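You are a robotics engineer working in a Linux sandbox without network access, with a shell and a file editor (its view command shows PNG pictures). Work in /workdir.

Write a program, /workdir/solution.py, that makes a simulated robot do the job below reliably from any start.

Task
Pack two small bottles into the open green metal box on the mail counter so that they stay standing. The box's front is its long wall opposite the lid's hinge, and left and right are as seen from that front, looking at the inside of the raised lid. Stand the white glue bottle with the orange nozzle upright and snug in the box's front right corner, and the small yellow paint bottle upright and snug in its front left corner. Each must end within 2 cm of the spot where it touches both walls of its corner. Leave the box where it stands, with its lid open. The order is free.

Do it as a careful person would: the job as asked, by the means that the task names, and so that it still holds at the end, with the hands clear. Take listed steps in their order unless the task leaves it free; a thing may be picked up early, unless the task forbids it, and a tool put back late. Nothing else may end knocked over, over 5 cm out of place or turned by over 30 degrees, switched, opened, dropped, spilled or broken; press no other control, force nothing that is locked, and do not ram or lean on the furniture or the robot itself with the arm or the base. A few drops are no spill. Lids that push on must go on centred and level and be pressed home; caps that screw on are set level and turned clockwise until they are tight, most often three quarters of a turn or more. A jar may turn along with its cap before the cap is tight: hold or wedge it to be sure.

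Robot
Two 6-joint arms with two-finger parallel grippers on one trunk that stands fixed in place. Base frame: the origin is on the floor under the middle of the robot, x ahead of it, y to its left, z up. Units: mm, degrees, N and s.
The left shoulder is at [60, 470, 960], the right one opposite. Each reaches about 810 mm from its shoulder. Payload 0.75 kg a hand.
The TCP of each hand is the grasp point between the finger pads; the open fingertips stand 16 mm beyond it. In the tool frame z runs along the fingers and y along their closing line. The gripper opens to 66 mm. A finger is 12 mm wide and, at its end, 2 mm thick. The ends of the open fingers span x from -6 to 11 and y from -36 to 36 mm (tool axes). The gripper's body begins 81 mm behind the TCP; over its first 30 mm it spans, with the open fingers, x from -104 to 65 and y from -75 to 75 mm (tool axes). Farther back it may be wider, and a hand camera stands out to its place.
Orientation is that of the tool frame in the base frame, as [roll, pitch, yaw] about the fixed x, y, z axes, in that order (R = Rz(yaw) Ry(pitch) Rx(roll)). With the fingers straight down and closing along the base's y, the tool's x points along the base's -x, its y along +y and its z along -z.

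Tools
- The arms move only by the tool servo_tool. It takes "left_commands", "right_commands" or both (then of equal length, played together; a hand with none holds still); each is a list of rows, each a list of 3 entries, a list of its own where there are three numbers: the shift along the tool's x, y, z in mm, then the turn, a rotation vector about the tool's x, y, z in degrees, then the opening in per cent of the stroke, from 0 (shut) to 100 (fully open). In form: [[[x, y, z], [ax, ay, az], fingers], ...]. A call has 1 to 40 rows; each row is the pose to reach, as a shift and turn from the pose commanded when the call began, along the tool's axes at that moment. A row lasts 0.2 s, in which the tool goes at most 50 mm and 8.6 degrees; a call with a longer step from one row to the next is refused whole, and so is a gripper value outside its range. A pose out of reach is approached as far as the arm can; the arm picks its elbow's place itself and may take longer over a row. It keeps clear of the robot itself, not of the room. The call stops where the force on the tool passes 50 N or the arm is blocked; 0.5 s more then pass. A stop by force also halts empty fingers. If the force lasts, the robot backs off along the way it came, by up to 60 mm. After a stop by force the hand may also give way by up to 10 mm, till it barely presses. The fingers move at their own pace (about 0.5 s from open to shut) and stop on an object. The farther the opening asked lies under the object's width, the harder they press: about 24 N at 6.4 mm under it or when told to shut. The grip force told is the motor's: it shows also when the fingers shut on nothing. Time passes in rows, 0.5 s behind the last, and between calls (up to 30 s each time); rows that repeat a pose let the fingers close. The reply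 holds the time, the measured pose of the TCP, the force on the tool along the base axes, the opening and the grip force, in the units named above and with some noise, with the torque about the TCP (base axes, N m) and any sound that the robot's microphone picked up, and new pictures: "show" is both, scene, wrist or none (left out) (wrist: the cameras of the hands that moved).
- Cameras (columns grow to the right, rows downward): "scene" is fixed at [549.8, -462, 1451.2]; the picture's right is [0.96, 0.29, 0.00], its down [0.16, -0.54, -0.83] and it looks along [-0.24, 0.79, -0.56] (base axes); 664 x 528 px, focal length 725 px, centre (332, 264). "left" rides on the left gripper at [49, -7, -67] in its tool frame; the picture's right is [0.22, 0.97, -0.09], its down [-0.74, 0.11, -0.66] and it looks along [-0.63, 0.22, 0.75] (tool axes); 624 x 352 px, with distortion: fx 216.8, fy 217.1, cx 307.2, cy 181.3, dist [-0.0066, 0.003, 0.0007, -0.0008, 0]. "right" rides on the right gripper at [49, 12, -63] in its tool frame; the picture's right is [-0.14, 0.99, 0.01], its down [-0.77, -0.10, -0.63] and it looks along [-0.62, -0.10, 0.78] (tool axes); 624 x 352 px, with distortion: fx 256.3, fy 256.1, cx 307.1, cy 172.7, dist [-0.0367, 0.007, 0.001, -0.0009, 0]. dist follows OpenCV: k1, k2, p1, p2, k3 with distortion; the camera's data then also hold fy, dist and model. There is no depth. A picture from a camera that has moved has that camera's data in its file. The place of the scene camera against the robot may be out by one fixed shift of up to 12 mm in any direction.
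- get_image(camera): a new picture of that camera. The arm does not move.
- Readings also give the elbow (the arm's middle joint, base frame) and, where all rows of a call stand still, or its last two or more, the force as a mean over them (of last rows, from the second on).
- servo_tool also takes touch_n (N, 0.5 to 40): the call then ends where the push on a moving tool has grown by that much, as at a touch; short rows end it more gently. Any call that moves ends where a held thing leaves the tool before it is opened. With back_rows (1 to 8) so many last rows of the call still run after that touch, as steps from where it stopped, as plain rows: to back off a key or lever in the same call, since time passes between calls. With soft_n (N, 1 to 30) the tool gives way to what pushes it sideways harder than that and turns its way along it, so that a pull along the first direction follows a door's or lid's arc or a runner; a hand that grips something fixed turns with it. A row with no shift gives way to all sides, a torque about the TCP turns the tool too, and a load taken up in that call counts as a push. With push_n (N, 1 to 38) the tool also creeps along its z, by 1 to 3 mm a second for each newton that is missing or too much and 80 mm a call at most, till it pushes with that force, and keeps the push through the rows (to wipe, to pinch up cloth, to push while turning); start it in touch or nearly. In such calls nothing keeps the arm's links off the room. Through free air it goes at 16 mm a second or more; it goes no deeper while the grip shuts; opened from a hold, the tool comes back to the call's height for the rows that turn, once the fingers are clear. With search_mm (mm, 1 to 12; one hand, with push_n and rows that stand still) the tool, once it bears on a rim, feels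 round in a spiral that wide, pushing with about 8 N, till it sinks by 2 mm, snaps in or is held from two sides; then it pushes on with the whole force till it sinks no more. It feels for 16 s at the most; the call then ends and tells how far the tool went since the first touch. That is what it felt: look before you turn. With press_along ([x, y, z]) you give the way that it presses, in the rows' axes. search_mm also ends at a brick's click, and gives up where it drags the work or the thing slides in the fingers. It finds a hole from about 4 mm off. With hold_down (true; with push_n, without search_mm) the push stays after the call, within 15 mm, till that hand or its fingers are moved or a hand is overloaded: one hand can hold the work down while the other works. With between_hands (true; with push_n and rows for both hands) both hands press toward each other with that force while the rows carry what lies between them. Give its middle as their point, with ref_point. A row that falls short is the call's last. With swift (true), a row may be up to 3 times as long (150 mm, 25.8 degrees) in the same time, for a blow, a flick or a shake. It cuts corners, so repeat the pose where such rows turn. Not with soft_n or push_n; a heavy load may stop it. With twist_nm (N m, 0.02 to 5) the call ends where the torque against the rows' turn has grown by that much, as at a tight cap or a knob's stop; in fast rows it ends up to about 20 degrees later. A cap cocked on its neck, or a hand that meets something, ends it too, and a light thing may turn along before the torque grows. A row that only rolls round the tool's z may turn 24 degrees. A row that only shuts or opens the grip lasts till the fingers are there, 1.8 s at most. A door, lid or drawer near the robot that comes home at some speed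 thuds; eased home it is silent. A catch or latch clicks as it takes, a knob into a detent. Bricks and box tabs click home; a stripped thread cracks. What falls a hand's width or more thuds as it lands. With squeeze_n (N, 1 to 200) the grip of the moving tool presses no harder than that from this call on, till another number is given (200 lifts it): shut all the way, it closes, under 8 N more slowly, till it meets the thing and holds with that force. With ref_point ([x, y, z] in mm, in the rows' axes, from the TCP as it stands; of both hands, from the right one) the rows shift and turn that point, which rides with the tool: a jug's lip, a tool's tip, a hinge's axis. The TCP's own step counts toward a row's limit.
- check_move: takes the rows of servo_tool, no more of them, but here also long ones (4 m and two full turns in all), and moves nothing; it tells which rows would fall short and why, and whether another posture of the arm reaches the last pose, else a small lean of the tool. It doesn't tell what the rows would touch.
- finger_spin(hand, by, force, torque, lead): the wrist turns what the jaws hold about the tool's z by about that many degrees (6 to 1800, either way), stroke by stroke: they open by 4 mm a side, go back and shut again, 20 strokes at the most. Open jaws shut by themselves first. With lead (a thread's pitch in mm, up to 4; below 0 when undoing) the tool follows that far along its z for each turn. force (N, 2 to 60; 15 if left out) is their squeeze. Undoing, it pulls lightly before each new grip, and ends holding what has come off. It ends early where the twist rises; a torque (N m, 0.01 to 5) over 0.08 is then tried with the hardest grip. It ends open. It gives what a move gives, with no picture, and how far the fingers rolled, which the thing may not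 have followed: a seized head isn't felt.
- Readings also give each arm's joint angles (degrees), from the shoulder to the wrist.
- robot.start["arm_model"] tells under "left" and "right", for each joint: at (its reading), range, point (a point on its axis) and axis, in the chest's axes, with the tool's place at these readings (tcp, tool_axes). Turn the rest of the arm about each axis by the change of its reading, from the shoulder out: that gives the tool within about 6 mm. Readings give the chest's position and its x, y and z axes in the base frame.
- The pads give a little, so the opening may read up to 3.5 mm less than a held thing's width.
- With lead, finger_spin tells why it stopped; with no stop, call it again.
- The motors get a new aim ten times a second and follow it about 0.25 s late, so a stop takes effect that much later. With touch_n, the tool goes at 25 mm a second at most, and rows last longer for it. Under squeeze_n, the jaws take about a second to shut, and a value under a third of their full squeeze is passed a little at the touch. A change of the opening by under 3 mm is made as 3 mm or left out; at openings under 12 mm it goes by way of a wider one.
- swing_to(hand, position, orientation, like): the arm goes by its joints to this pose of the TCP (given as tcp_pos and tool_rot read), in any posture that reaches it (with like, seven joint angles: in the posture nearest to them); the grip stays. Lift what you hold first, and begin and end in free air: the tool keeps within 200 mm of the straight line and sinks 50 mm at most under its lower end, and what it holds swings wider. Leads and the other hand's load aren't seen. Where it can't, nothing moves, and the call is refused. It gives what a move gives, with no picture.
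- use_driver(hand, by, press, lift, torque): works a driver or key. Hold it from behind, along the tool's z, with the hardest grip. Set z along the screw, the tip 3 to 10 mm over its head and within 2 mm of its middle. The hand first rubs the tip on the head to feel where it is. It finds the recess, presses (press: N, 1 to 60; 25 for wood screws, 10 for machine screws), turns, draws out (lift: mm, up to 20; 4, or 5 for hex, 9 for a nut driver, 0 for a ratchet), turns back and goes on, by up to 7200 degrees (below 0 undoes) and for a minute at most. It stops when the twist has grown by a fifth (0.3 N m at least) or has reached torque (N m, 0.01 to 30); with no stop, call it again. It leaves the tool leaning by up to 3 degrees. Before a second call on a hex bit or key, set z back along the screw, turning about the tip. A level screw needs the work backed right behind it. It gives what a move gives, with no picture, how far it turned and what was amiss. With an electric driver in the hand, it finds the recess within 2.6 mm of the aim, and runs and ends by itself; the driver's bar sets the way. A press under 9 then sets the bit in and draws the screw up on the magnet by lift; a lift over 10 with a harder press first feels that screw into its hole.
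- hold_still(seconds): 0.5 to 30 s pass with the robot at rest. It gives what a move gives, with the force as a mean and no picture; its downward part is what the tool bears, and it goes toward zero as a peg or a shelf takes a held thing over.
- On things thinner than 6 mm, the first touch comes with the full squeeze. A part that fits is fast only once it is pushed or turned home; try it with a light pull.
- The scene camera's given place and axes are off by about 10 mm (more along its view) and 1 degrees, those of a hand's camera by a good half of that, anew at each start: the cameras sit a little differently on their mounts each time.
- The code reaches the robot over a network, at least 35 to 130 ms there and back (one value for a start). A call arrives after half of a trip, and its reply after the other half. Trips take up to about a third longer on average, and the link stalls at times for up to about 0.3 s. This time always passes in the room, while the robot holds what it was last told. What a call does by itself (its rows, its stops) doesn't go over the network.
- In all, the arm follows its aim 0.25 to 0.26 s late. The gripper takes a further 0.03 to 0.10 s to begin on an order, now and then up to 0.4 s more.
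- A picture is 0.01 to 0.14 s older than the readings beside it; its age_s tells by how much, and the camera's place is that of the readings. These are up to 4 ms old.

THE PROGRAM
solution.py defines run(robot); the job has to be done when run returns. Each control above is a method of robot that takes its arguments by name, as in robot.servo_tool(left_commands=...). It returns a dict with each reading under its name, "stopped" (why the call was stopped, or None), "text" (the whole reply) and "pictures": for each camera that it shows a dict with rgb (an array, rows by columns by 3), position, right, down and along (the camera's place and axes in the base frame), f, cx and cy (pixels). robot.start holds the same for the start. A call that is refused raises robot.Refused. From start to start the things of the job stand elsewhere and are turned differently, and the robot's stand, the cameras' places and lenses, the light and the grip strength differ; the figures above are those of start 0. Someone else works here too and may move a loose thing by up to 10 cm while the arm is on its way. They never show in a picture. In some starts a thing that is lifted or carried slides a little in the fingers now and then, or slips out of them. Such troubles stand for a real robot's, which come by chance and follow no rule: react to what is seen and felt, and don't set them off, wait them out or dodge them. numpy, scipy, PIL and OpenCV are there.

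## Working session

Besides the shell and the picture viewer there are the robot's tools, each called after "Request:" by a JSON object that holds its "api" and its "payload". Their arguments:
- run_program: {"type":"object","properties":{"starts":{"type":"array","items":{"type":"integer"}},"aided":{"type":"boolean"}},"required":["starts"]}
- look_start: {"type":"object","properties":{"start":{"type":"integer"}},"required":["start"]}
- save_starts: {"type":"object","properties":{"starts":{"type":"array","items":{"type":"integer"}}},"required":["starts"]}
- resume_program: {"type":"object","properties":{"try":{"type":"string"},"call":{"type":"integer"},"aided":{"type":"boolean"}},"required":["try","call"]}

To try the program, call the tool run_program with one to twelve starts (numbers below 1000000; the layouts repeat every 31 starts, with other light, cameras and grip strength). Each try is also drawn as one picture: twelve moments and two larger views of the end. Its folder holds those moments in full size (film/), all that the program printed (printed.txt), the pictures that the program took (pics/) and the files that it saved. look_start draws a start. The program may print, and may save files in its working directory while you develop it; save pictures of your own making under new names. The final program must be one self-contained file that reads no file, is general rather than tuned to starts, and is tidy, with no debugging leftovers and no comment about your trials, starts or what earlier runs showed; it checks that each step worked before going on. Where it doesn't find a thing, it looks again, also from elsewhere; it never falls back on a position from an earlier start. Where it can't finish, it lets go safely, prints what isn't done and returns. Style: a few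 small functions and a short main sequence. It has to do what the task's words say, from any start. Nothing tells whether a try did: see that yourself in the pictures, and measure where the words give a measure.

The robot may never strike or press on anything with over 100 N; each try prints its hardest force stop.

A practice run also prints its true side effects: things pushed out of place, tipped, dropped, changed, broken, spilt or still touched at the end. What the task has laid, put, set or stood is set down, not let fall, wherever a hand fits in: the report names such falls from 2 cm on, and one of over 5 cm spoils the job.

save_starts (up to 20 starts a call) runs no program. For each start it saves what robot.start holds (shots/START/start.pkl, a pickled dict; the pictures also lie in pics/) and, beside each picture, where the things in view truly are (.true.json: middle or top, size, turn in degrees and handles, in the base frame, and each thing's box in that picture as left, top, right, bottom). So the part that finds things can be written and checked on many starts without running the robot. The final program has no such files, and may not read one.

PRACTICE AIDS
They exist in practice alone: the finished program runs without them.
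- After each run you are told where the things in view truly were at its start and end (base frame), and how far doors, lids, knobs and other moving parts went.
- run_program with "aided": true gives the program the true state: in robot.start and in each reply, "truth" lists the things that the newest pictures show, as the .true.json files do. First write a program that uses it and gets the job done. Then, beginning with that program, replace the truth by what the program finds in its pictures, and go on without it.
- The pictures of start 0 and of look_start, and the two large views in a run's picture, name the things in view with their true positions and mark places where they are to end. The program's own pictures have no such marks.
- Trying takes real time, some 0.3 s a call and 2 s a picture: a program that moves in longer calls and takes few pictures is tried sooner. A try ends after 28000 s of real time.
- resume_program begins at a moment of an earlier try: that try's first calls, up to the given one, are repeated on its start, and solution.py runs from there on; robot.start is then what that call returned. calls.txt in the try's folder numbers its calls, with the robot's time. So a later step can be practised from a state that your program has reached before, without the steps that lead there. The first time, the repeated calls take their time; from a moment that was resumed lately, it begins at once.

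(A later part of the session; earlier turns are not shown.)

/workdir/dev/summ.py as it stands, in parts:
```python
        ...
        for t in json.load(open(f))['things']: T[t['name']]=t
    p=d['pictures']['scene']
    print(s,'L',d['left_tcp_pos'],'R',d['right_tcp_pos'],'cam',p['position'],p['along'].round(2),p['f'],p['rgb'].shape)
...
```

```bash
cd /workdir; head -c 700 runs/003_start0/calls.txt; cat > dev/geo.py <<'E'
import numpy as np, cv2, pickle
def proj(p,X):
    R=np.array([p['right'],p['down'],p['along']]); c=(np.atleast_2d(X)-p['position'])@R.T
    z=np.maximum(c[:,2],1e-3); x,y=c[:,0]/z,c[:,1]/z
    k1,k2,p1,p2,k3=p.get('dist',np.zeros(5)); r=np.minimum(x*x+y*y,4); s=1+k1*r+k2*r*r
    u=x*s+2*p1*x*y+p2*(r+2*x*x); v=y*s+p1*(r+2*y*y)+2*p2*x*y
    o=np.c_[p['f']*u+p['cx'],p.get('fy',p['f'])*v+p['cy']]; o[(c[:,2]<5)|(r>=4)]=np.nan
    return o
def dots(im,p,X,col,k=1):
    for u in proj(p,X):
        if np.isfinite(u).all(): cv2.circle(im,(int(u[0]*k),int(u[1]*k)),0,col,-1)
def boxpts(t):
    a=np.radians(t['yaw']+90); R=np.array([[np.cos(a),-np.sin(a),0],[np.sin(a),np.cos(a),0],[0,0,1]])
    C=[(-85,-120),(85,-120),(85,120),(-85,120)]; P=[]
    for i in range(4):
        P.append(np.linspace((*C[i],35),(*C[i-1],35),60)); P.append(np.linspace((*C[i],-35),(*C[i-1],-35),30)); P.append(np.linspace((*C[i],35),(*C[i],-35),15))
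    return np.vstack(P)@R.T+t['centre']
def overlay(p,truth,k=1):
    im=cv2.resize(p['rgb'][:,:,::-1].copy(),None,fx=k,fy=k)
    for t in truth:
        if t['name']=='cash box': dots(im,p,boxpts(t),(255,0,255),k)
        if 'bottle' in t['name']:
            a=np.linspace(0,6.28,50); r=t['size'][0]/2;h=t['size'][2]/2
            dots(im,p,np.c_[r*np.cos(a),r*np.sin(a),0*a-h]+t['centre'],(255,255,0),k); dots(im,p,np.linspace((0,0,-h),(0,0,h),40)+t['centre'],(255,0,0),k)
    return im
def grid(ims,n):
    ims=list(ims)
    while len(ims)%n: ims.append(np.zeros_like(ims[0]))
    return np.vstack([np.hstack(ims[i:i+n]) for i in range(0,len(ims),n)])
E
cat > dev/z.py <<'E'
from geo import *
LOG=pickle.load(open('runs/003_start0/log.pkl','rb'))
ims=[]
for i,(tag,h,r) in enumerate(LOG):
    if i in(1,2,3,4,6,7,8,9,10,11,19,20,22,23,24):
        im=overlay(r['pictures'][h],r['truth'])[::-1,::-1].copy(); cv2.putText(im,f'{i} {tag}',(5,340),0,.7,(0,0,255),2); ims.append(im)
cv2.imwrite('dev/v.png',grid(ims,3))
E
python3 dev/z.py
```

```text
1 4.4 s servo_tool
2 6.6 s servo_tool
3 8.4 s servo_tool
4 10.4 s servo_tool
5 11.6 s servo_tool
6 13.4 s servo_tool
7 14.4 s servo_tool
8 15.8 s servo_tool
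9 17.9 s servo_tool
10 20.3 s servo_tool
11 22.4 s servo_tool
12 24.0 s servo_tool
13 25.0 s servo_tool
14 26.0 s servo_tool
15 27.0 s servo_tool
16 28.1 s servo_tool
17 29.3 s servo_tool
18 31.5 s servo_tool
19 33.1 s servo_tool
20 35.7 s servo_tool
21 37.1 s servo_tool
22 39.1 s servo_tool
23 40.1 s servo_tool
24 41.6 s servo_tool
25 43.8 s servo_tool
26 47.8 s servo_tool
27 50.2 s servo_tool
28 52.0 s servo_tool
29 53.0 s servo_tool
30 54.0 s servo_tool
31 55.0 s servo_tool
32 56.0 s servo_tool
33 57.5 s servo_tool
34 59.7 s servo_too
```

View /workdir/dev/v.png

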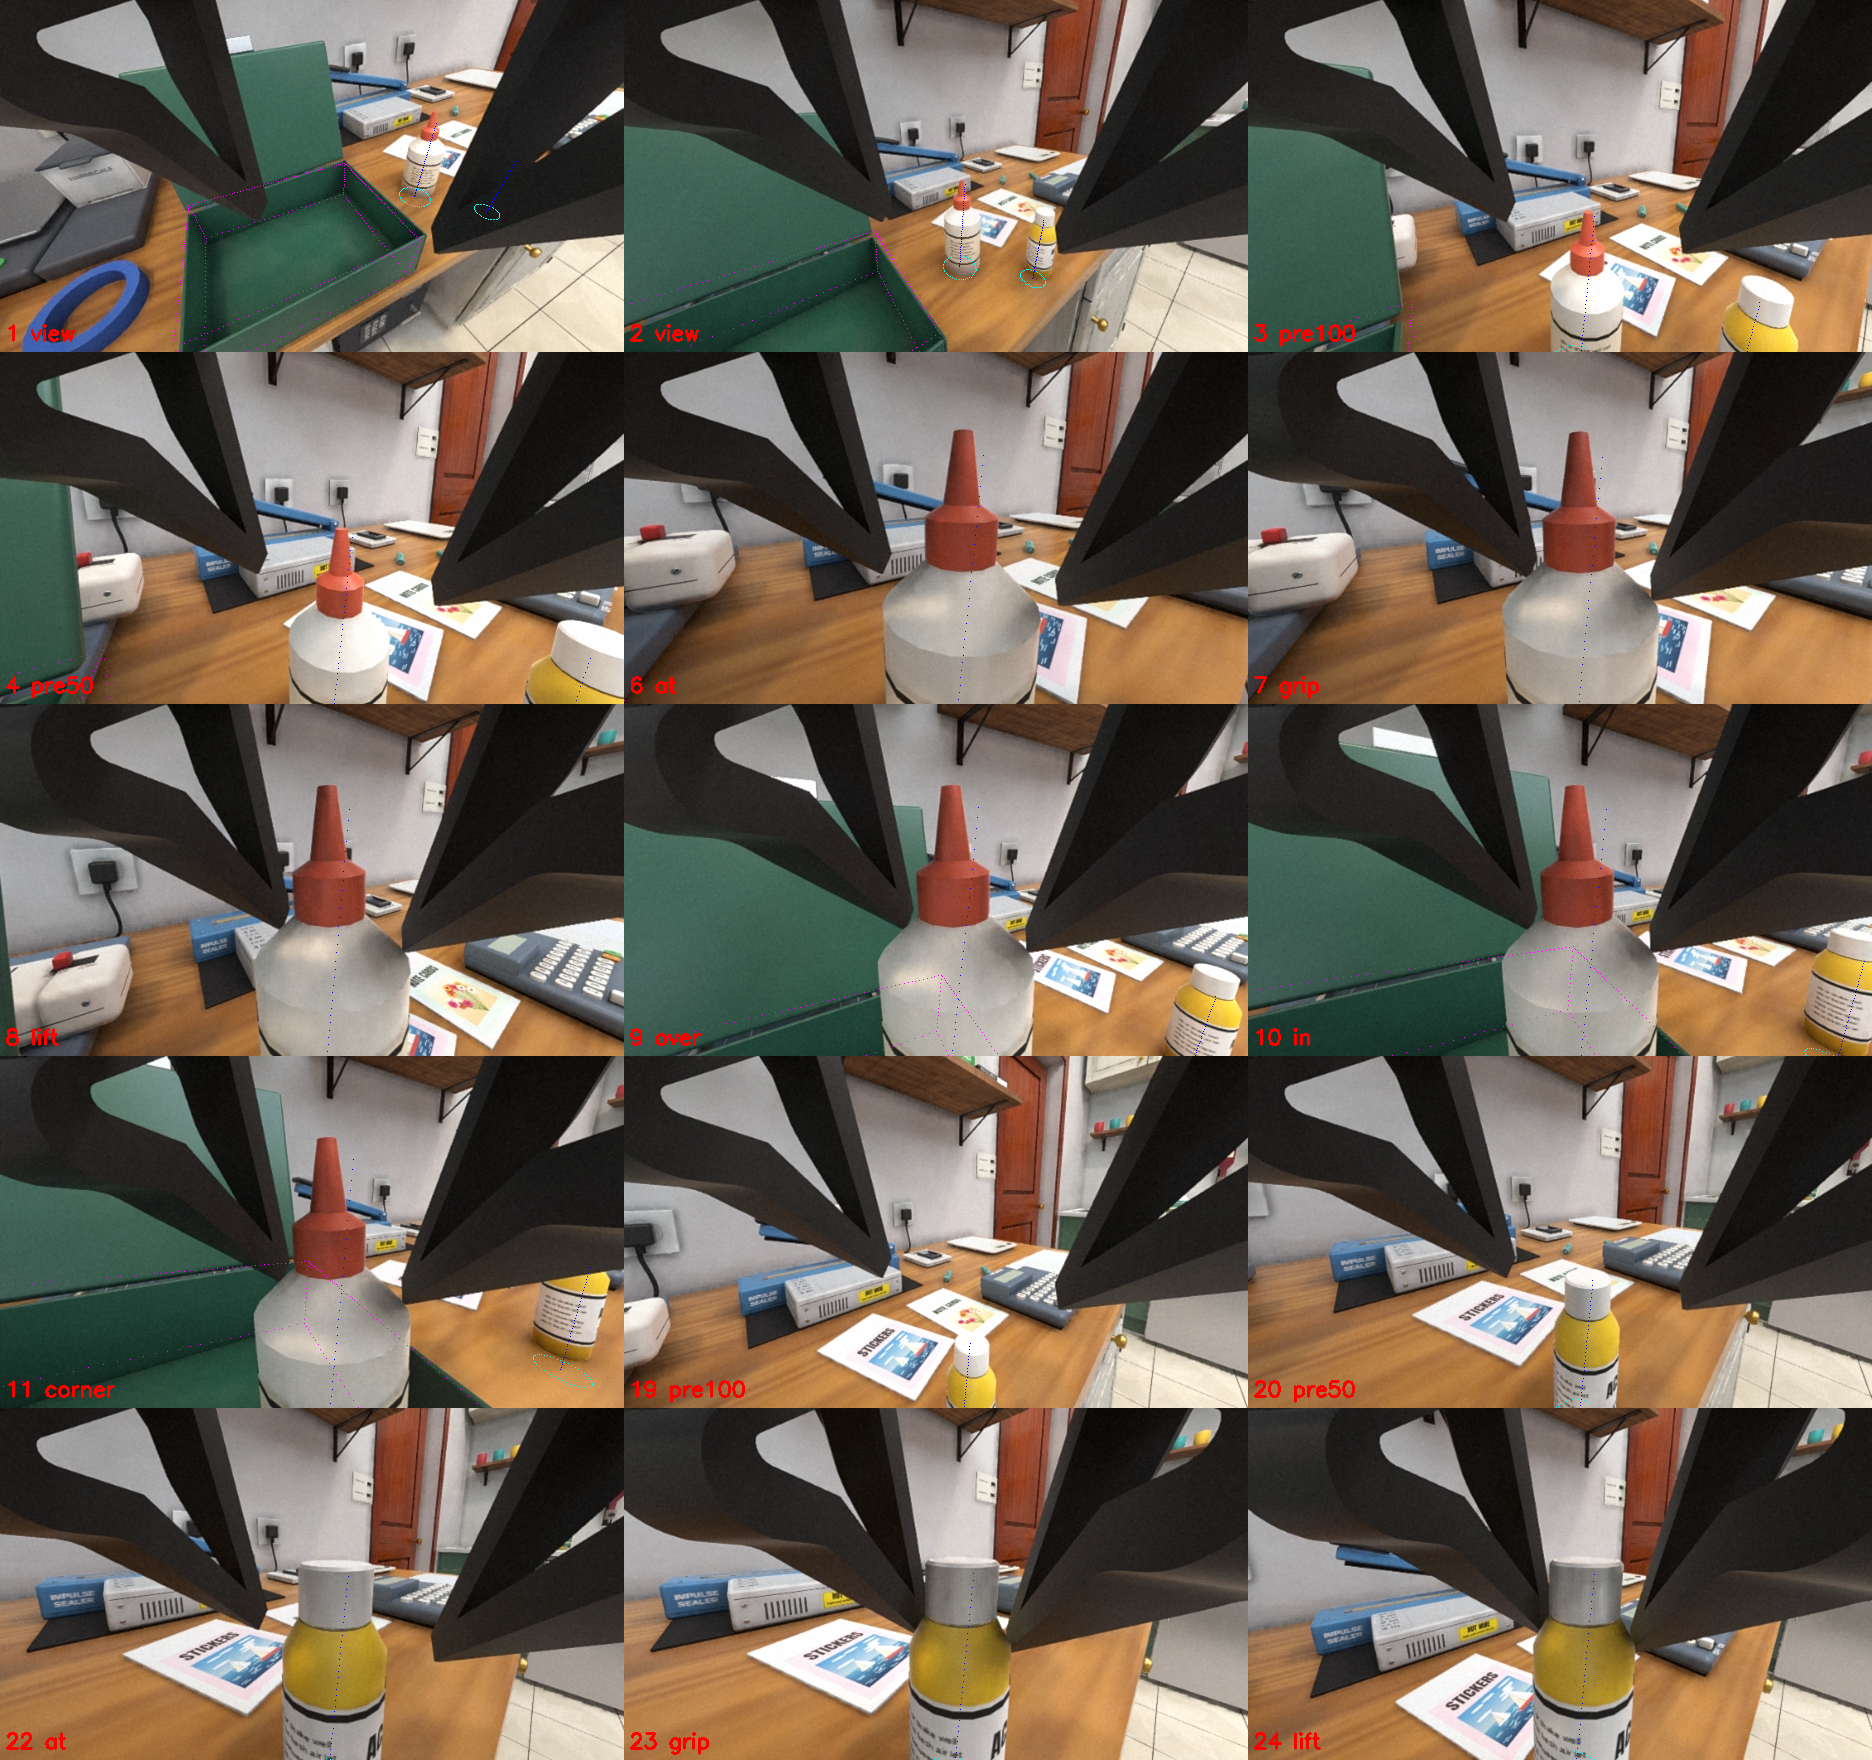

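```bash
cd /workdir; grep -o "stopped in.*" runs/003_start0/printed.txt; cat > dev/exp2.py <<'E'
import pickle, numpy as np
from scipy.spatial.transform import Rotation as Ro
SH={'left':np.array([60,470,960.]),'right':np.array([60,-470,960.])}
def ori(yaw,tilt):
    a,t=np.radians([yaw,tilt])
    z=np.array([np.sin(t)*np.cos(a),np.sin(t)*np.sin(a),-np.cos(t)]); y=np.array([-np.sin(a),np.cos(a),0])
    return np.column_stack([np.cross(y,z),y,z])
def run(robot):
    LOG=[]; rng=np.random.default_rng(1)
    print(robot.check_move(left_commands=[[[0,0,-10],[0,0,0],100]])['text'])
    print(robot.check_move(left_commands=[[[-900,0,-10],[0,0,0],100]]))
    for h,sg in (('left',-1),('right',1)):
        r=robot.start
        pc,Rc=np.array(r[h+'_tcp_pos']),Ro.from_euler('xyz',r[h+'_tool_rot'],degrees=True).as_matrix()
        LOG.append((h,pc,Rc,{k:v for k,v in r.items() if k!='pictures'}))
        for i in range(37):
            if i%6==0: v=np.array([rng.uniform(480,700),sg*rng.uniform(56,62),rng.uniform(1020,1100),rng.uniform(48,60),rng.uniform(-15,15)])
            else: v=v+rng.normal(size=5)*np.array([6,.6,6,1,1])*(1 if i%6<3 else .4)
            if i in(0,36): v=np.array([300,0,1120,10,0.])
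            if h=='left' and i==0:
                p=np.array(r['right_tcp_pos']); R=Ro.from_euler('xyz',r['right_tool_rot'],degrees=True).as_matrix(); d0=np.array([330,-470,1100])-p
                robot.servo_tool(right_commands=[[list(R.T@d0*x),[0,0,0],100] for x in np.linspace(0,1,16)[1:]])
            if h=='right' and i==0: pc=pc+d0
            a=np.radians(v[1]); p=np.array([SH[h][0]+v[0]*np.cos(a),SH[h][1]+v[0]*np.sin(a),v[2]]); R=ori(v[1]+v[4],v[3])
            d=Rc.T@(p-pc); w=Ro.from_matrix(Rc.T@R).as_rotvec(degrees=True)
            n=int(max(np.linalg.norm(d)/25,np.linalg.norm(w)/5))+2
            u=(1-np.cos(np.pi*np.arange(1,n+1)/n))/2
            r=robot.servo_tool(**{h+'_commands':[[list(d*x),list(w*x),100] for x in u]}); pc,Rc=p,R
            LOG.append((h,p,R,r))
            if i%6==0:
                r=robot.hold_still(seconds=2); LOG.append((h,p,R,r))
    pickle.dump(LOG,open('log.pkl','wb'))
E
cp dev/exp2.py solution.py
```

```text
stopped in row 6 (left hand): the held thing left the tool; the commanded pose is now the measured one
```

Request:
{"api": "run_program", "payload": {"starts": [25,7], "aided": true}}

```text
start 25: the program ran to its end; ended at 136 s after 91 calls; force stops 0; side effects: none; picture: runs/004_start25/film.png
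truly, at the start (base frame, mm): glue bottle middle [681.0, -115.0, 929.0], turned -112.0 degrees; cash box inside top [625.0, 105.0, 861.0], turned -83.0 degrees; acrylic paint bottle middle [666.0, -222.0, 908.0], turned 51.0 degrees; cash box middle [625.0, 105.0, 894.0], turned -83.0 degrees
truly, at the end (base frame, mm): glue bottle middle [681.0, -115.0, 929.0], turned -112.0 degrees; cash box inside top [625.0, 105.0, 861.0], turned -83.0 degrees; acrylic paint bottle middle [666.0, -222.0, 908.0], turned 51.0 degrees; outgoing parcel middle [581.0, 553.0, 904.0], turned -79.0 degrees; tape roll middle [633.0, 370.0, 871.0], turned -96.0 degrees; label maker switch middle [677.0, -460.0, 891.0], slid to 0.0 (shut 0.0, open 16.0); label maker Z key middle [695.0, -454.0, 886.0], slid to -0.0 (shut 0.0, open 3.0); label maker X key middle [697.0, -471.0, 886.0], slid to -0.0 (shut 0.0, open 3.0); label maker C key middle [699.0, -489.0, 886.0], slid to -0.0 (shut 0.0, open 3.0); label maker V key middle [701.0, -506.0, 886.0], slid to -0.0 (shut 0.0, open 3.0); label maker B key middle [703.0, -523.0, 886.0], slid to -0.0 (shut 0.0, open 3.0); label maker N key middle [705.0, -541.0, 886.0], slid to -0.0 (shut 0.0, open 3.0); label maker A key middle [714.0, -445.0, 886.0], slid to -0.0 (shut 0.0, open 3.0); label maker S key middle [716.0, -463.0, 886.0], slid to -0.0 (shut 0.0, open 3.0); label maker M key middle [707.0, -558.0, 886.0], slid to -0.0 (shut 0.0, open 3.0); label maker D key middle [718.0, -480.0, 886.0], slid to -0.0 (shut 0.0, open 3.0)
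truly, parts that move: label maker switch slides from 0 (shut) to 16 (open) mm: 0 at the start, 0 to 0 on the way, 0 at the end; label maker Z key slides from 0 (shut) to 3 (open) mm: -0 at the start, -0 to -0 on the way, -0 at the end; label maker C key slides from 0 (shut) to 3 (open) mm: -0 at the start, -0 to -0 on the way, -0 at the end; label maker V key slides from 0 (shut) to 3 (open) mm: -0 at the start, -0 to -0 on the way, -0 at the end; label maker B key slides from 0 (shut) to 3 (open) mm: -0 at the start, -0 to -0 on the way, -0 at the end; label maker A key slides from 0 (shut) to 3 (open) mm: -0 at the start, -0 to -0 on the way, -0 at the end; label maker S key slides from 0 (shut) to 3 (open) mm: -0 at the start, -0 to -0 on the way, -0 at the end; label maker D key slides from 0 (shut) to 3 (open) mm: -0 at the start, -0 to -0 on the way, -0 at the end
every row is in reach
{'stopped': None, 'text': 'left hand would fall short: row 1 (row 1: the arm is stretched; short by 752.0 mm and 0.0 degrees; no clear posture reaches the last pose from here)', 'left hand would fall short': 'row 1 (row 1: the arm is stretched; short by 752.0 mm and 0.0 degrees; no clear posture reaches the last pose from here)', 'truth': [{'name': 'glue bottle', 'centre': [681.0, -115.0, 929.0], 'size': [52.0, 52.0, 140.0], 'yaw': -112.0, 'tilt': 0, 'foot_top_z': [859.0, 999.0]}, {'name': 'cash box inside', 'top': [625.0, 105.0, 861.0], 'size': [228.0, 158.0], 'yaw': -83.0}, {'name': 'acrylic paint bottle', 'centre': [666.0, -222.0, 908.0], 'size': [35.0, 35.0, 98.0], 'yaw': 51.0, 'tilt': 0, 'foot_top_z': [859.0, 957.0]}, {'name': 'cash box', 'centre': [625.0, 105.0, 894.0], 'size': [240.0, 170.0, 70.0], 'yaw': -83.0, 'tilt': 0, 'foot_top_z': [859.0, 929.0]}], 'pictures': {}}

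start 7: the program ran to its end; ended at 134 s after 91 calls; force stops 0; side effects: none; picture: runs/004_start7/film.png
truly, at the start (base frame, mm): glue bottle middle [641.0, -72.0, 933.0], turned -84.0 degrees; cash box inside top [608.0, 151.0, 866.0], turned -91.0 degrees; acrylic paint bottle middle [600.0, -152.0, 912.0], turned -109.0 degrees; cash box middle [608.0, 151.0, 898.0], turned -91.0 degrees; label maker switch middle [594.0, -391.0, 895.0], slid to 0.0 (shut 0.0, open 16.0); label maker Z key middle [613.0, -389.0, 890.0], slid to -0.0 (shut 0.0, open 3.0); label maker A key middle [633.0, -385.0, 890.0], slid to -0.0 (shut 0.0, open 3.0); sticker pack middle [702.0, -195.0, 865.0], turned -96.0 degrees; label maker S key middle [631.0, -403.0, 890.0], slid to -0.0 (shut 0.0, open 3.0); label maker Q key middle [654.0, -381.0, 890.0], slid to -0.0 (shut 0.0, open 3.0); note card pack middle [690.0, -306.0, 865.0], turned -95.0 degrees
truly, at the end (base frame, mm): glue bottle middle [641.0, -72.0, 933.0], turned -84.0 degrees; cash box inside top [608.0, 151.0, 866.0], turned -91.0 degrees; acrylic paint bottle middle [600.0, -152.0, 912.0], turned -109.0 degrees; label maker clear key middle [597.0, -515.0, 890.0], slid to -0.0 (shut 0.0, open 3.0); label maker M key middle [602.0, -494.0, 890.0], slid to -0.0 (shut 0.0, open 3.0); label maker print key middle [595.0, -534.0, 890.0], slid to -0.0 (shut 0.0, open 3.0); label maker N key middle [604.0, -476.0, 890.0], slid to -0.0 (shut 0.0, open 3.0); label maker B key middle [606.0, -459.0, 890.0], slid to -0.0 (shut 0.0, open 3.0); label maker V key middle [607.0, -442.0, 890.0], slid to -0.0 (shut 0.0, open 3.0); tape roll middle [594.0, 429.0, 875.0], turned -88.0 degrees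; label maker C key middle [609.0, -424.0, 890.0], slid to -0.0 (shut 0.0, open 3.0); label maker X key middle [611.0, -407.0, 890.0], slid to -0.0 (shut 0.0, open 3.0); label maker J key middle [623.0, -490.0, 890.0], slid to -0.0 (shut 0.0, open 3.0); label maker K key middle [621.0, -507.0, 890.0], slid to -0.0 (shut 0.0, open 3.0); outgoing parcel middle [628.0, 601.0, 933.0], turned -87.0 degrees; label maker H key middle [624.0, -472.0, 890.0], slid to -0.0 (shut 0.0, open 3.0)
truly, parts that move: label maker switch slides from 0 (shut) to 16 (open) mm: 0 at the start, 0 to 0 on the way, 0 at the end; label maker Z key slides from 0 (shut) to 3 (open) mm: -0 at the start, -0 to -0 on the way, -0 at the end; label maker A key slides from 0 (shut) to 3 (open) mm: -0 at the start, -0 to -0 on the way, -0 at the end; label maker S key slides from 0 (shut) to 3 (open) mm: -0 at the start, -0 to -0 on the way, -0 at the end; label maker Q key slides from 0 (shut) to 3 (open) mm: -0 at the start, -0 to -0 on the way, -0 at the end; label maker clear key slides from 0 (shut) to 3 (open) mm: -0 at the start, -0 to -0 on the way, -0 at the end; label maker print key slides from 0 (shut) to 3 (open) mm: -0 at the start, -0 to -0 on the way, -0 at the end; label maker L key slides from 0 (shut) to 3 (open) mm: -0 at the start, -0 to -0 on the way, -0 at the end
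every row is in reach
{'stopped': None, 'text': 'left hand would fall short: row 1 (row 1: the arm is stretched; short by 731.0 mm and 0.0 degrees; no clear posture reaches the last pose from here)', 'left hand would fall short': 'row 1 (row 1: the arm is stretched; short by 731.0 mm and 0.0 degrees; no clear posture reaches the last pose from here)', 'truth': [{'name': 'glue bottle', 'centre': [641.0, -72.0, 933.0], 'size': [52.0, 52.0, 140.0], 'yaw': -84.0, 'tilt': 0, 'foot_top_z': [863.0, 1003.0]}, {'name': 'cash box inside', 'top': [608.0, 151.0, 866.0], 'size': [228.0, 158.0], 'yaw': -91.0}, {'name': 'acrylic paint bottle', 'centre': [600.0, -152.0, 912.0], 'size': [35.0, 35.0, 98.0], 'yaw': -109.0, 'tilt': 0, 'foot_top_z': [863.0, 961.0]}, {'name': 'cash box', 'centre': [608.0, 151.0, 898.0], 'size': [240.0, 170.0, 70.0], 'yaw': -91.0, 'tilt': 0, 'foot_top_z': [863.0, 933.0]}, {'name': 'label maker switch', 'centre': [594.0, -391.0, 895.0], 'handles': [[594.0, -391.0, 896.0]], 'moves': 'slides', 'axis': [-0.1, -1.0, 0.0], 'now': 0.0, 'shut_open': [0.0, 16.0]}, {'name': 'label maker Z key', 'centre': [613.0, -389.0, 890.0], 'handles': [[613.0, -389.0, 893.0]], 'moves': 'slides', 'axis': [0.0, 0.0, -1.0], 'now': -0.0, 'shut_open': [0.0, 3.0]}, {'name': 'label maker A key', 'centre': [633.0, -385.0, 890.0], 'handles': [[633.0, -385.0, 893.0]], 'moves': 'slides', 'axis': [0.0, 0.0, -1.0], 'now': -0.0, 'shut_open': [0.0, 3.0]}, {'name': 'sticker pack', 'centre': [702.0, -195.0, 865.0], 'size': [100.0, 150.0, 3.0], 'yaw': -96.0, 'tilt': 0, 'foot_top_z': [863.0, 866.0]}, {'name': 'label maker S key', 'centre': [631.0, -403.0, 890.0], 'handles': [[631.0, -403.0, 893.0]], 'moves': 'slides', 'axis': [0.0, 0.0, -1.0], 'now': -0.0, 'shut_open': [0.0, 3.0]}, {'name': 'label maker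 Q key', 'centre': [654.0, -381.0, 890.0], 'handles': [[654.0, -381.0, 893.0]], 'moves': 'slides', 'axis': [0.0, 0.0, -1.0], 'now': -0.0, 'shut_open': [0.0, 3.0]}, {'name': 'note card pack', 'centre': [690.0, -306.0, 865.0], 'size': [100.0, 150.0, 3.0], 'yaw': -95.0, 'tilt': 0, 'foot_top_z': [863.0, 866.0]}], 'pictures': {}}
```

```bash
cd /workdir; cat > dev/z.py <<'E'
import pickle,numpy as np
from scipy.spatial.transform import Rotation as Ro
import cv2
np.set_printoptions(suppress=True,precision=2,linewidth=150)
SH={'left':np.array([60,470,960.]),'right':np.array([60,-470,960.])}
def ik(h,p,R):
    w=p-R[:,2]*199.7-SH[h]; d=np.linalg.norm(w); pan=np.arctan2(w[1],w[0]); el=np.arcsin(w[2]/d)
    up=el+np.arccos((305.9**2+d*d-300**2)/(2*305.9*d)); bend=np.arccos((d*d-305.9**2-300**2)/(2*305.9*300))
    F=Ro.from_euler('ZY',[pan,bend-up]).as_matrix()
    W=F.T@R@np.array([[0,0,-1],[0,1,0],[1,0,0]])
    return np.degrees(np.r_[pan,-up,bend,Ro.from_matrix(W).as_euler('XYX')])
im=np.full((800,1500,3),255,np.uint8)
for si,s in enumerate((25,7)):
  LOG=pickle.load(open(f'runs/004_start{s}/log.pkl','rb'))
  for hi,hh in enumerate(('left','right')):
    Q=[];C=[]
    for h,p,R,r in LOG:
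        if h!=hh: continue
        Q.append(ik(h,np.array(r[h+'_tcp_pos']),Ro.from_euler('xyz',r[h+'_tool_rot'],degrees=True).as_matrix())); C.append(ik(h,p,R))
        if len(Q)in(1,10): print(Q[-1],r[h+'_joint angles'])
    Q=np.array(Q);C=np.array(C); dq=np.diff(Q,axis=0); lag=(C-Q)[1:]
    if si==0 and hi==0:
        for a,b in list(zip(dq,lag))[:16]: print(a,b)
    for j in range(6):
        ox,oy=j*250+125,(si*2+hi)*200+100
        cv2.line(im,(ox-110,oy),(ox+110,oy),(0,0,0));cv2.line(im,(ox,oy-90),(ox,oy+90),(0,0,0))
        for t in(-1,-.5,.5,1): cv2.line(im,(ox-110,int(oy-t*60)),(ox+110,int(oy-t*60)),(210,210,210))
        for a,b in zip(dq[:,j],lag[:,j]): cv2.circle(im,(int(ox+np.tanh(a/2)*100),int(oy-b*60)),2,(0,0,255),-1)
cv2.imwrite('dev/v.png',im)
E
python3 dev/z.py
```

```text
[-60.39 -62.91  58.22  -0.    95.5  -60.28] [60.4, 15.9, 0.0, 69.4, 0.0, 95.5, 60.3]
[-65.63 -80.66  92.86  33.92  28.32 -41.69] [65.6, -1.9, 0.0, 104.0, -33.7, 28.4, 41.5]
[ 61.17 -32.26  28.19  -0.86  -5.42  60.66] [-0.78 -0.47 -0.79  0.86 -0.04 -0.38]
[ 0.06 -0.04  0.03 -0.01 -0.09  0.06] [-0.85 -0.43 -0.82  0.87  0.04 -0.44]
[ 0.05 -0.02 -0.98 -0.16  0.2   0.34] [-1.26 -0.04 -0.81  1.09  0.07 -1.11]
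[ 0.08  0.02 -0.09 -0.04 -0.33  0.18] [-0.94 -0.06  0.12  1.03 -0.28 -0.75]
[ 0.09 -0.04  0.08 -0.02 -0.24  0.09] [-1.    0.43 -0.27  1.03  0.13 -0.72]
[ 0.28 -0.02  0.02 -0.43  0.03  1.26] [-1.21  0.29 -0.7   1.23  0.27 -0.78]
[-0.    0.06  0.16  0.01 -0.01 -0.  ] [-1.25 -0.7   0.19  1.24  0.08 -0.87]
[-66.95  14.48   7.23  35.29 -61.28 -43.91] [-0.02  0.94 -0.46  0.26 -0.71 -0.01]
[-0.02  0.08  0.    0.13 -0.05 -0.09] [-0.    0.86 -0.46  0.12 -0.66  0.08]
[-0.2   1.01  0.11  2.52 -1.88 -2.64] [-0.11  0.98  0.11  0.07 -0.32 -0.01]
[-0.51  0.06  0.61 -1.06  0.61  1.04] [ 0.01 -0.21  0.4  -0.75 -0.12  0.76]
[-0.16  0.    0.39  0.64 -0.1  -0.82] [-0.   -0.11  0.26  0.08 -0.18 -0.14]
[-0.17  0.03  0.12  0.15  0.43 -0.15] [-0.15  0.03 -0.52 -0.32  0.2   0.11]
[-0.08 -0.01 -0.01 -1.2   0.59  0.84] [ 0.22 -0.34 -0.33 -0.33  0.02  0.49]
[ 10.18  -4.58   6.82 -62.1   -9.75  74.94] [ 0.23 -1.14  0.15 -0.56  0.41  0.3 ]
[-0.04 -0.17  0.12  0.22 -0.11 -0.29] [ 0.27 -0.97  0.02 -0.78  0.51  0.6 ]
[ 49.93 -73.14  72.41  -0.07  91.59  49.92] [49.9, 5.6, 0.0, 83.6, 0.0, 91.6, 49.9]
[ 62.18 -83.55  97.97 -31.58  25.32  38.29] [62.2, -4.8, 0.0, 109.1, -31.4, 25.4, 38.0]
[-59.66 -69.46  62.27  -0.04  97.91 -59.56] [59.6, 9.3, 0.0, 73.5, 0.1, 97.9, 59.5]
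[-65.46 -80.48  92.93  33.61  28.14 -41.21] [65.5, -1.7, 0.0, 104.1, -33.6, 28.2, 41.2]
[ 50.65 -68.33  65.08   0.07  93.95  50.55] [50.6, 10.5, 0.0, 76.3, 0.1, 94.0, 50.5]
[ 62.16 -83.56  97.95 -31.55  25.33  38.18] [62.2, -4.8, 0.0, 109.1, -31.4, 25.5, 38.0]
```

View /workdir/dev/v.png

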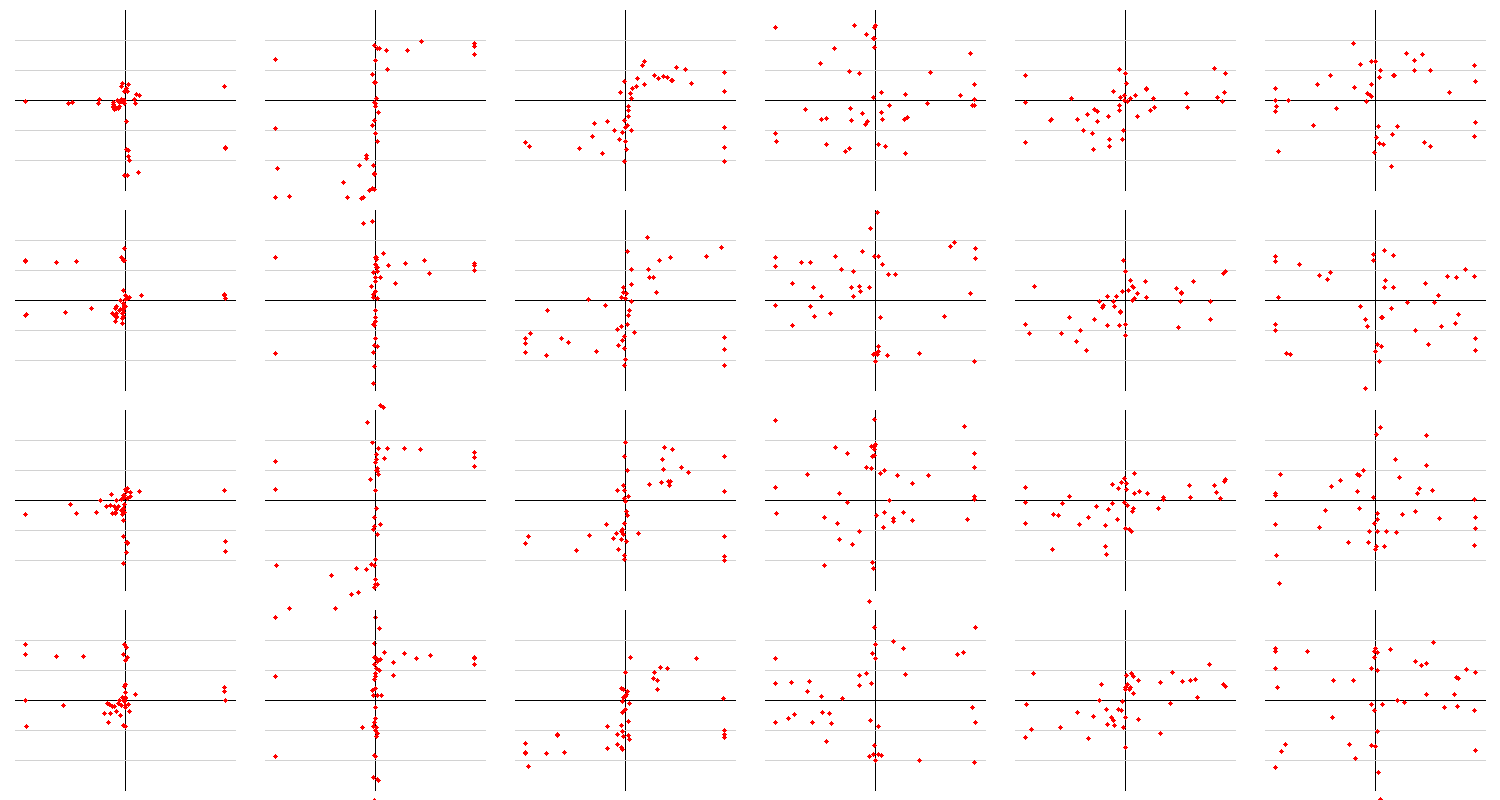

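```bash
cd /workdir; cat > dev/z.py <<'E'
import pickle,numpy as np
from scipy.spatial.transform import Rotation as Ro
from scipy.optimize import least_squares
import cv2
np.set_printoptions(suppress=True,precision=3,linewidth=150)
SH={'left':np.array([60,470,960.]),'right':np.array([60,-470,960.])}
M=np.array([[0,0,-1],[0,1,0],[1,0,0]])
def ik(h,p,R):
    w=p-R[:,2]*199.7-SH[h]; d=np.linalg.norm(w); pan=np.arctan2(w[1],w[0]); el=np.arcsin(w[2]/d)
    up=el+np.arccos((305.9**2+d*d-300**2)/(2*305.9*d)); bend=np.arccos((d*d-305.9**2-300**2)/(2*305.9*300))
    F=Ro.from_euler('ZY',[pan,bend-up]).as_matrix()
    return np.degrees(np.r_[pan,-up,bend,Ro.from_matrix(F.T@R@M).as_euler('XYX')])
def jac(q):
    R=np.eye(3);p=np.zeros(3);A=[];P=[]
    for a,ax,l in zip(q,'zyyxyx',(0,305.9,300,0,199.7,0)):
        A.append(R[:,'xyz'.index(ax)]);P.append(p); R=R@Ro.from_euler(ax,a,degrees=True).as_matrix(); p=p+R[:,0]*l
    return np.array([np.r_[np.cross(a,p-o)/1000,a] for a,o in zip(A,P)])
im=np.full((1200,1500,3),255,np.uint8)
k=0
for si,s in enumerate((25,7)):
  LOG=pickle.load(open(f'runs/004_start{s}/log.pkl','rb'))
  for hi,h in enumerate(('left','right')):
    D=[x for x in LOG if x[0]==h]
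    Q=np.array([ik(h,np.array(r[h+'_tcp_pos']),Ro.from_euler('xyz',r[h+'_tool_rot'],degrees=True).as_matrix()) for _,p,R,r in D])
    T=np.array([-jac(q)@np.r_[r[h+'_contact_force'],r[h+'_wrist_torque']] for q,(_,p,R,r) in zip(Q,D)])
    def lag(x):
        E=Ro.from_rotvec(x[:3],degrees=True).as_matrix()
        return np.array([ik(h,D[0][1]+x[3:6]+E@(p-D[0][1]),E@R) for _,p,R,r in D])-Q
    f=least_squares(lambda x:(lag(x)-T*x[6:12]-x[12:]).ravel(),np.zeros(18),loss='soft_l1',f_scale=.1)
    print(s,h,f.x[:6],'\n comp',f.x[6:12],'off',f.x[12:],'\n sd',f.fun.reshape(-1,6).std(0))
    Lg=lag(f.x); dq=np.diff(Q,axis=0)
    if k<3:
      for j in range(6):
        for row,(A,B) in enumerate(((np.tanh(dq[:,j]/2)*100,Lg[1:,j]),(T[:,j]/np.abs(T[:,j]).max()*100,Lg[:,j]))):
            ox,oy=j*250+125,(k*2+row)*200+100
            cv2.line(im,(ox-110,oy),(ox+110,oy),(0,0,0));cv2.line(im,(ox,oy-90),(ox,oy+90),(0,0,0))
            for t in(-1,-.5,.5,1): cv2.line(im,(ox-110,int(oy-t*60)),(ox+110,int(oy-t*60)),(210,210,210))
            for a,b in zip(A,B): cv2.circle(im,(int(ox+a),int(oy-b*60)),2,(0,0,255),-1)
    k+=1
cv2.imwrite('dev/v.png',cv2.resize(im,None,fx=.8,fy=.8,interpolation=cv2.INTER_AREA))
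E
python3 dev/z.py
```

```text
25 left [-0.809 -0.504  0.92   5.2    3.413  7.568] 
 comp [ 0.04   0.248  0.108 -0.222 -0.023 -0.657] off [ 0.767 -0.841 -0.492  0.084  0.104 -0.086] 
 sd [0.151 0.945 0.156 0.382 0.328 0.396]
25 right [ 0.722 -0.598 -0.293  0.615 -0.905  5.334] 
 comp [ 0.124 -0.171  0.12  -0.059 -0.075 -1.934] off [-0.249 -0.431 -0.257 -0.081 -0.121  0.113] 
 sd [0.097 0.861 0.176 0.396 0.279 0.416]
7 left [-0.792 -0.364 -0.608 -3.577 -1.985  5.034] 
 comp [ 0.139  0.325  0.13   1.149 -0.052 -1.654] off [-0.629 -0.621 -0.358 -0.153 -0.123  0.144] 
 sd [0.13  0.98  0.172 0.458 0.298 0.461]
7 right [ 0.637 -0.613 -1.5    8.073 -8.121  5.834] 
 comp [ 0.109 -0.142  0.128  0.44  -0.097 -3.476] off [-1.592 -0.481 -0.157 -0.067 -0.06  -0.066] 
 sd [0.124 0.769 0.181 0.506 0.319 0.512]
```

View /workdir/dev/v.png

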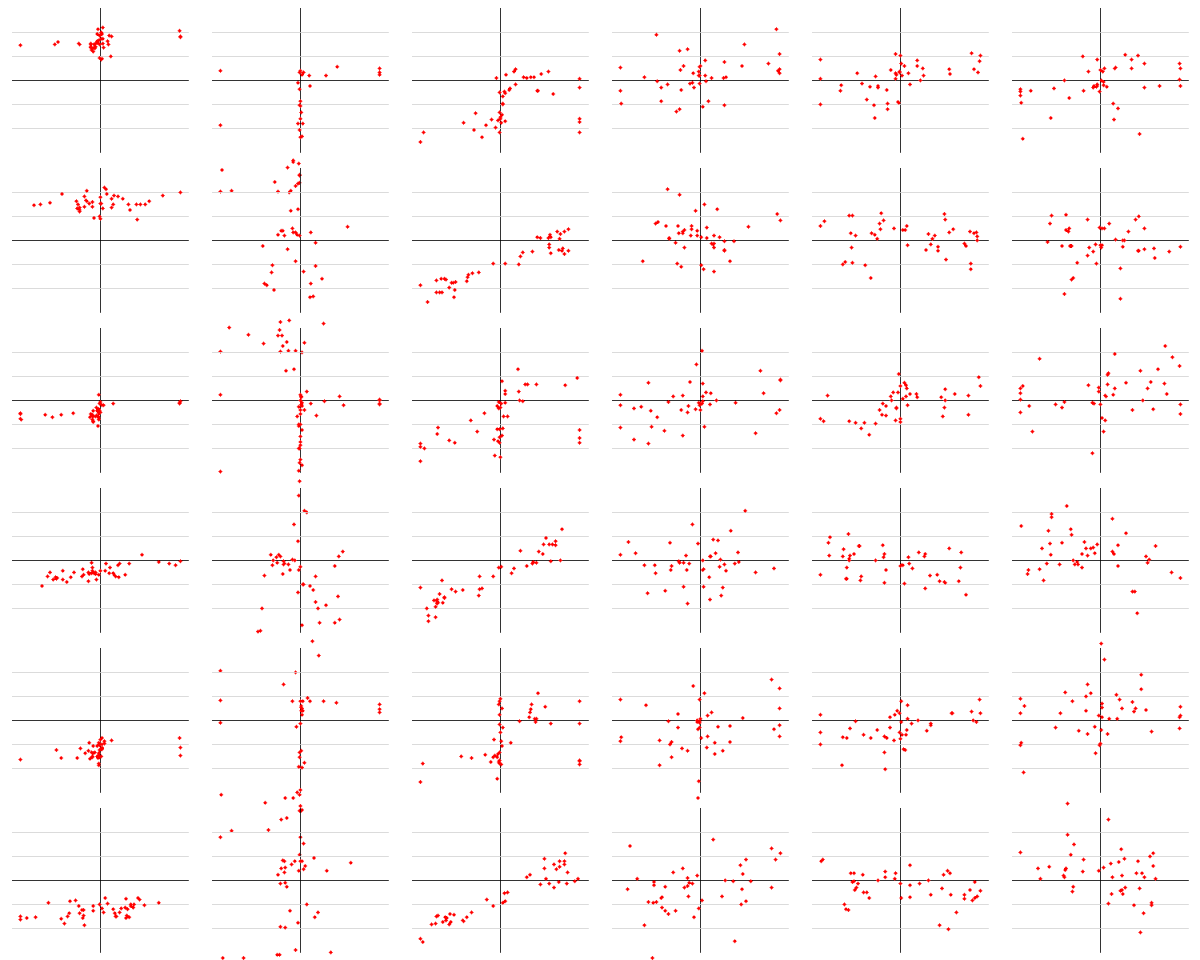

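```bash
cd /workdir
cat > dev/z.py <<'E'
from geo import *
from scipy.spatial.transform import Rotation as Ro
LOG=pickle.load(open('runs/003_start0/log.pkl','rb'))
ims=[]
for i in(6,23):
    tag,h,r=LOG[i]; p=r['pictures'][h]; im=overlay(p,[],2)
    R=Ro.from_euler('xyz',r[h+'_tool_rot'],degrees=True).as_matrix(); g=r[h+'_finger_gap']/2
    for s in(-1,1):
        dots(im,p,np.linspace((-6,s*g,16),(11,s*g,16),18)@R.T+r[h+'_tcp_pos'],(0,255,255),2)
        for z in(0,-20,-40): dots(im,p,np.linspace((-20,s*g,z),(20,s*g,z),41)@R.T+r[h+'_tcp_pos'],(255,255,0),2)
        dots(im,p,np.linspace((0,s*g,16),(0,s*g,-50),67)@R.T+r[h+'_tcp_pos'],(0,0,255),2)
    ims.append((255*(im[::-1,::-1]/255.)**.6).astype(np.uint8))
cv2.imwrite('dev/v.png',grid(ims,1))
E
python3 dev/z.py
```

```text
(no output)
```

View /workdir/dev/v.png

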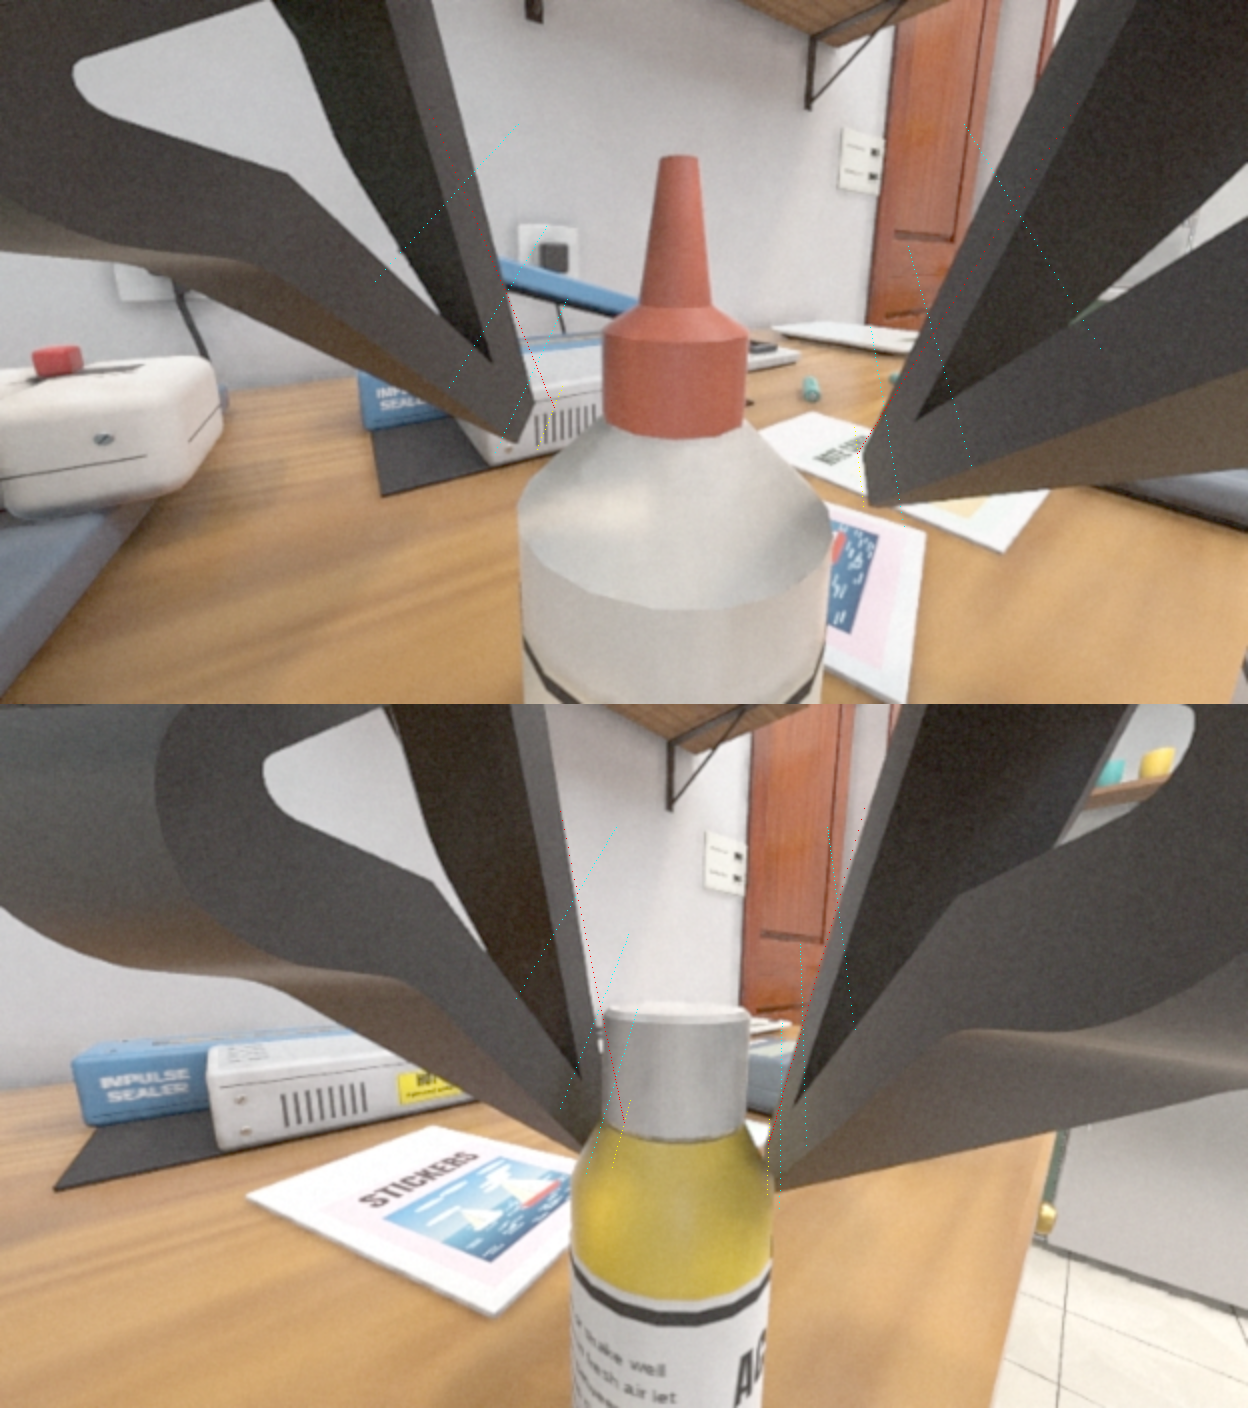

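```bash
cd /workdir
cat > dev/z.py <<'E'
from geo import *
from scipy.spatial.transform import Rotation as Ro
ims=[]
for s in range(12):
  r=pickle.load(open(f'shots/{s}/start.pkl','rb'))
  for h in('left','right'):
    p=r['pictures'][h]; im=overlay(p,[],1)
    R=Ro.from_euler('xyz',r[h+'_tool_rot'],degrees=True).as_matrix(); g=r[h+'_finger_gap']/2+2
    for s in(-1,1):
        P=[(-10,s*g,-40),(-1,s*g,16),(10,s*g,16),(25,s*g,-20)]
        for a,b in zip(P,P[1:]): dots(im,p,np.linspace(a,b,40)@R.T+r[h+'_tcp_pos'],(0,0,255),1)
    u,v=proj(p,R@[5,0,16]+r[h+'_tcp_pos'])[0]
    ims.append(cv2.getRectSubPix(im,(320,130),(u,v+15))[::-1,::-1])
cv2.imwrite('dev/v.png',grid(ims,4))
E
python3 dev/z.py
```

```text
(no output)
```

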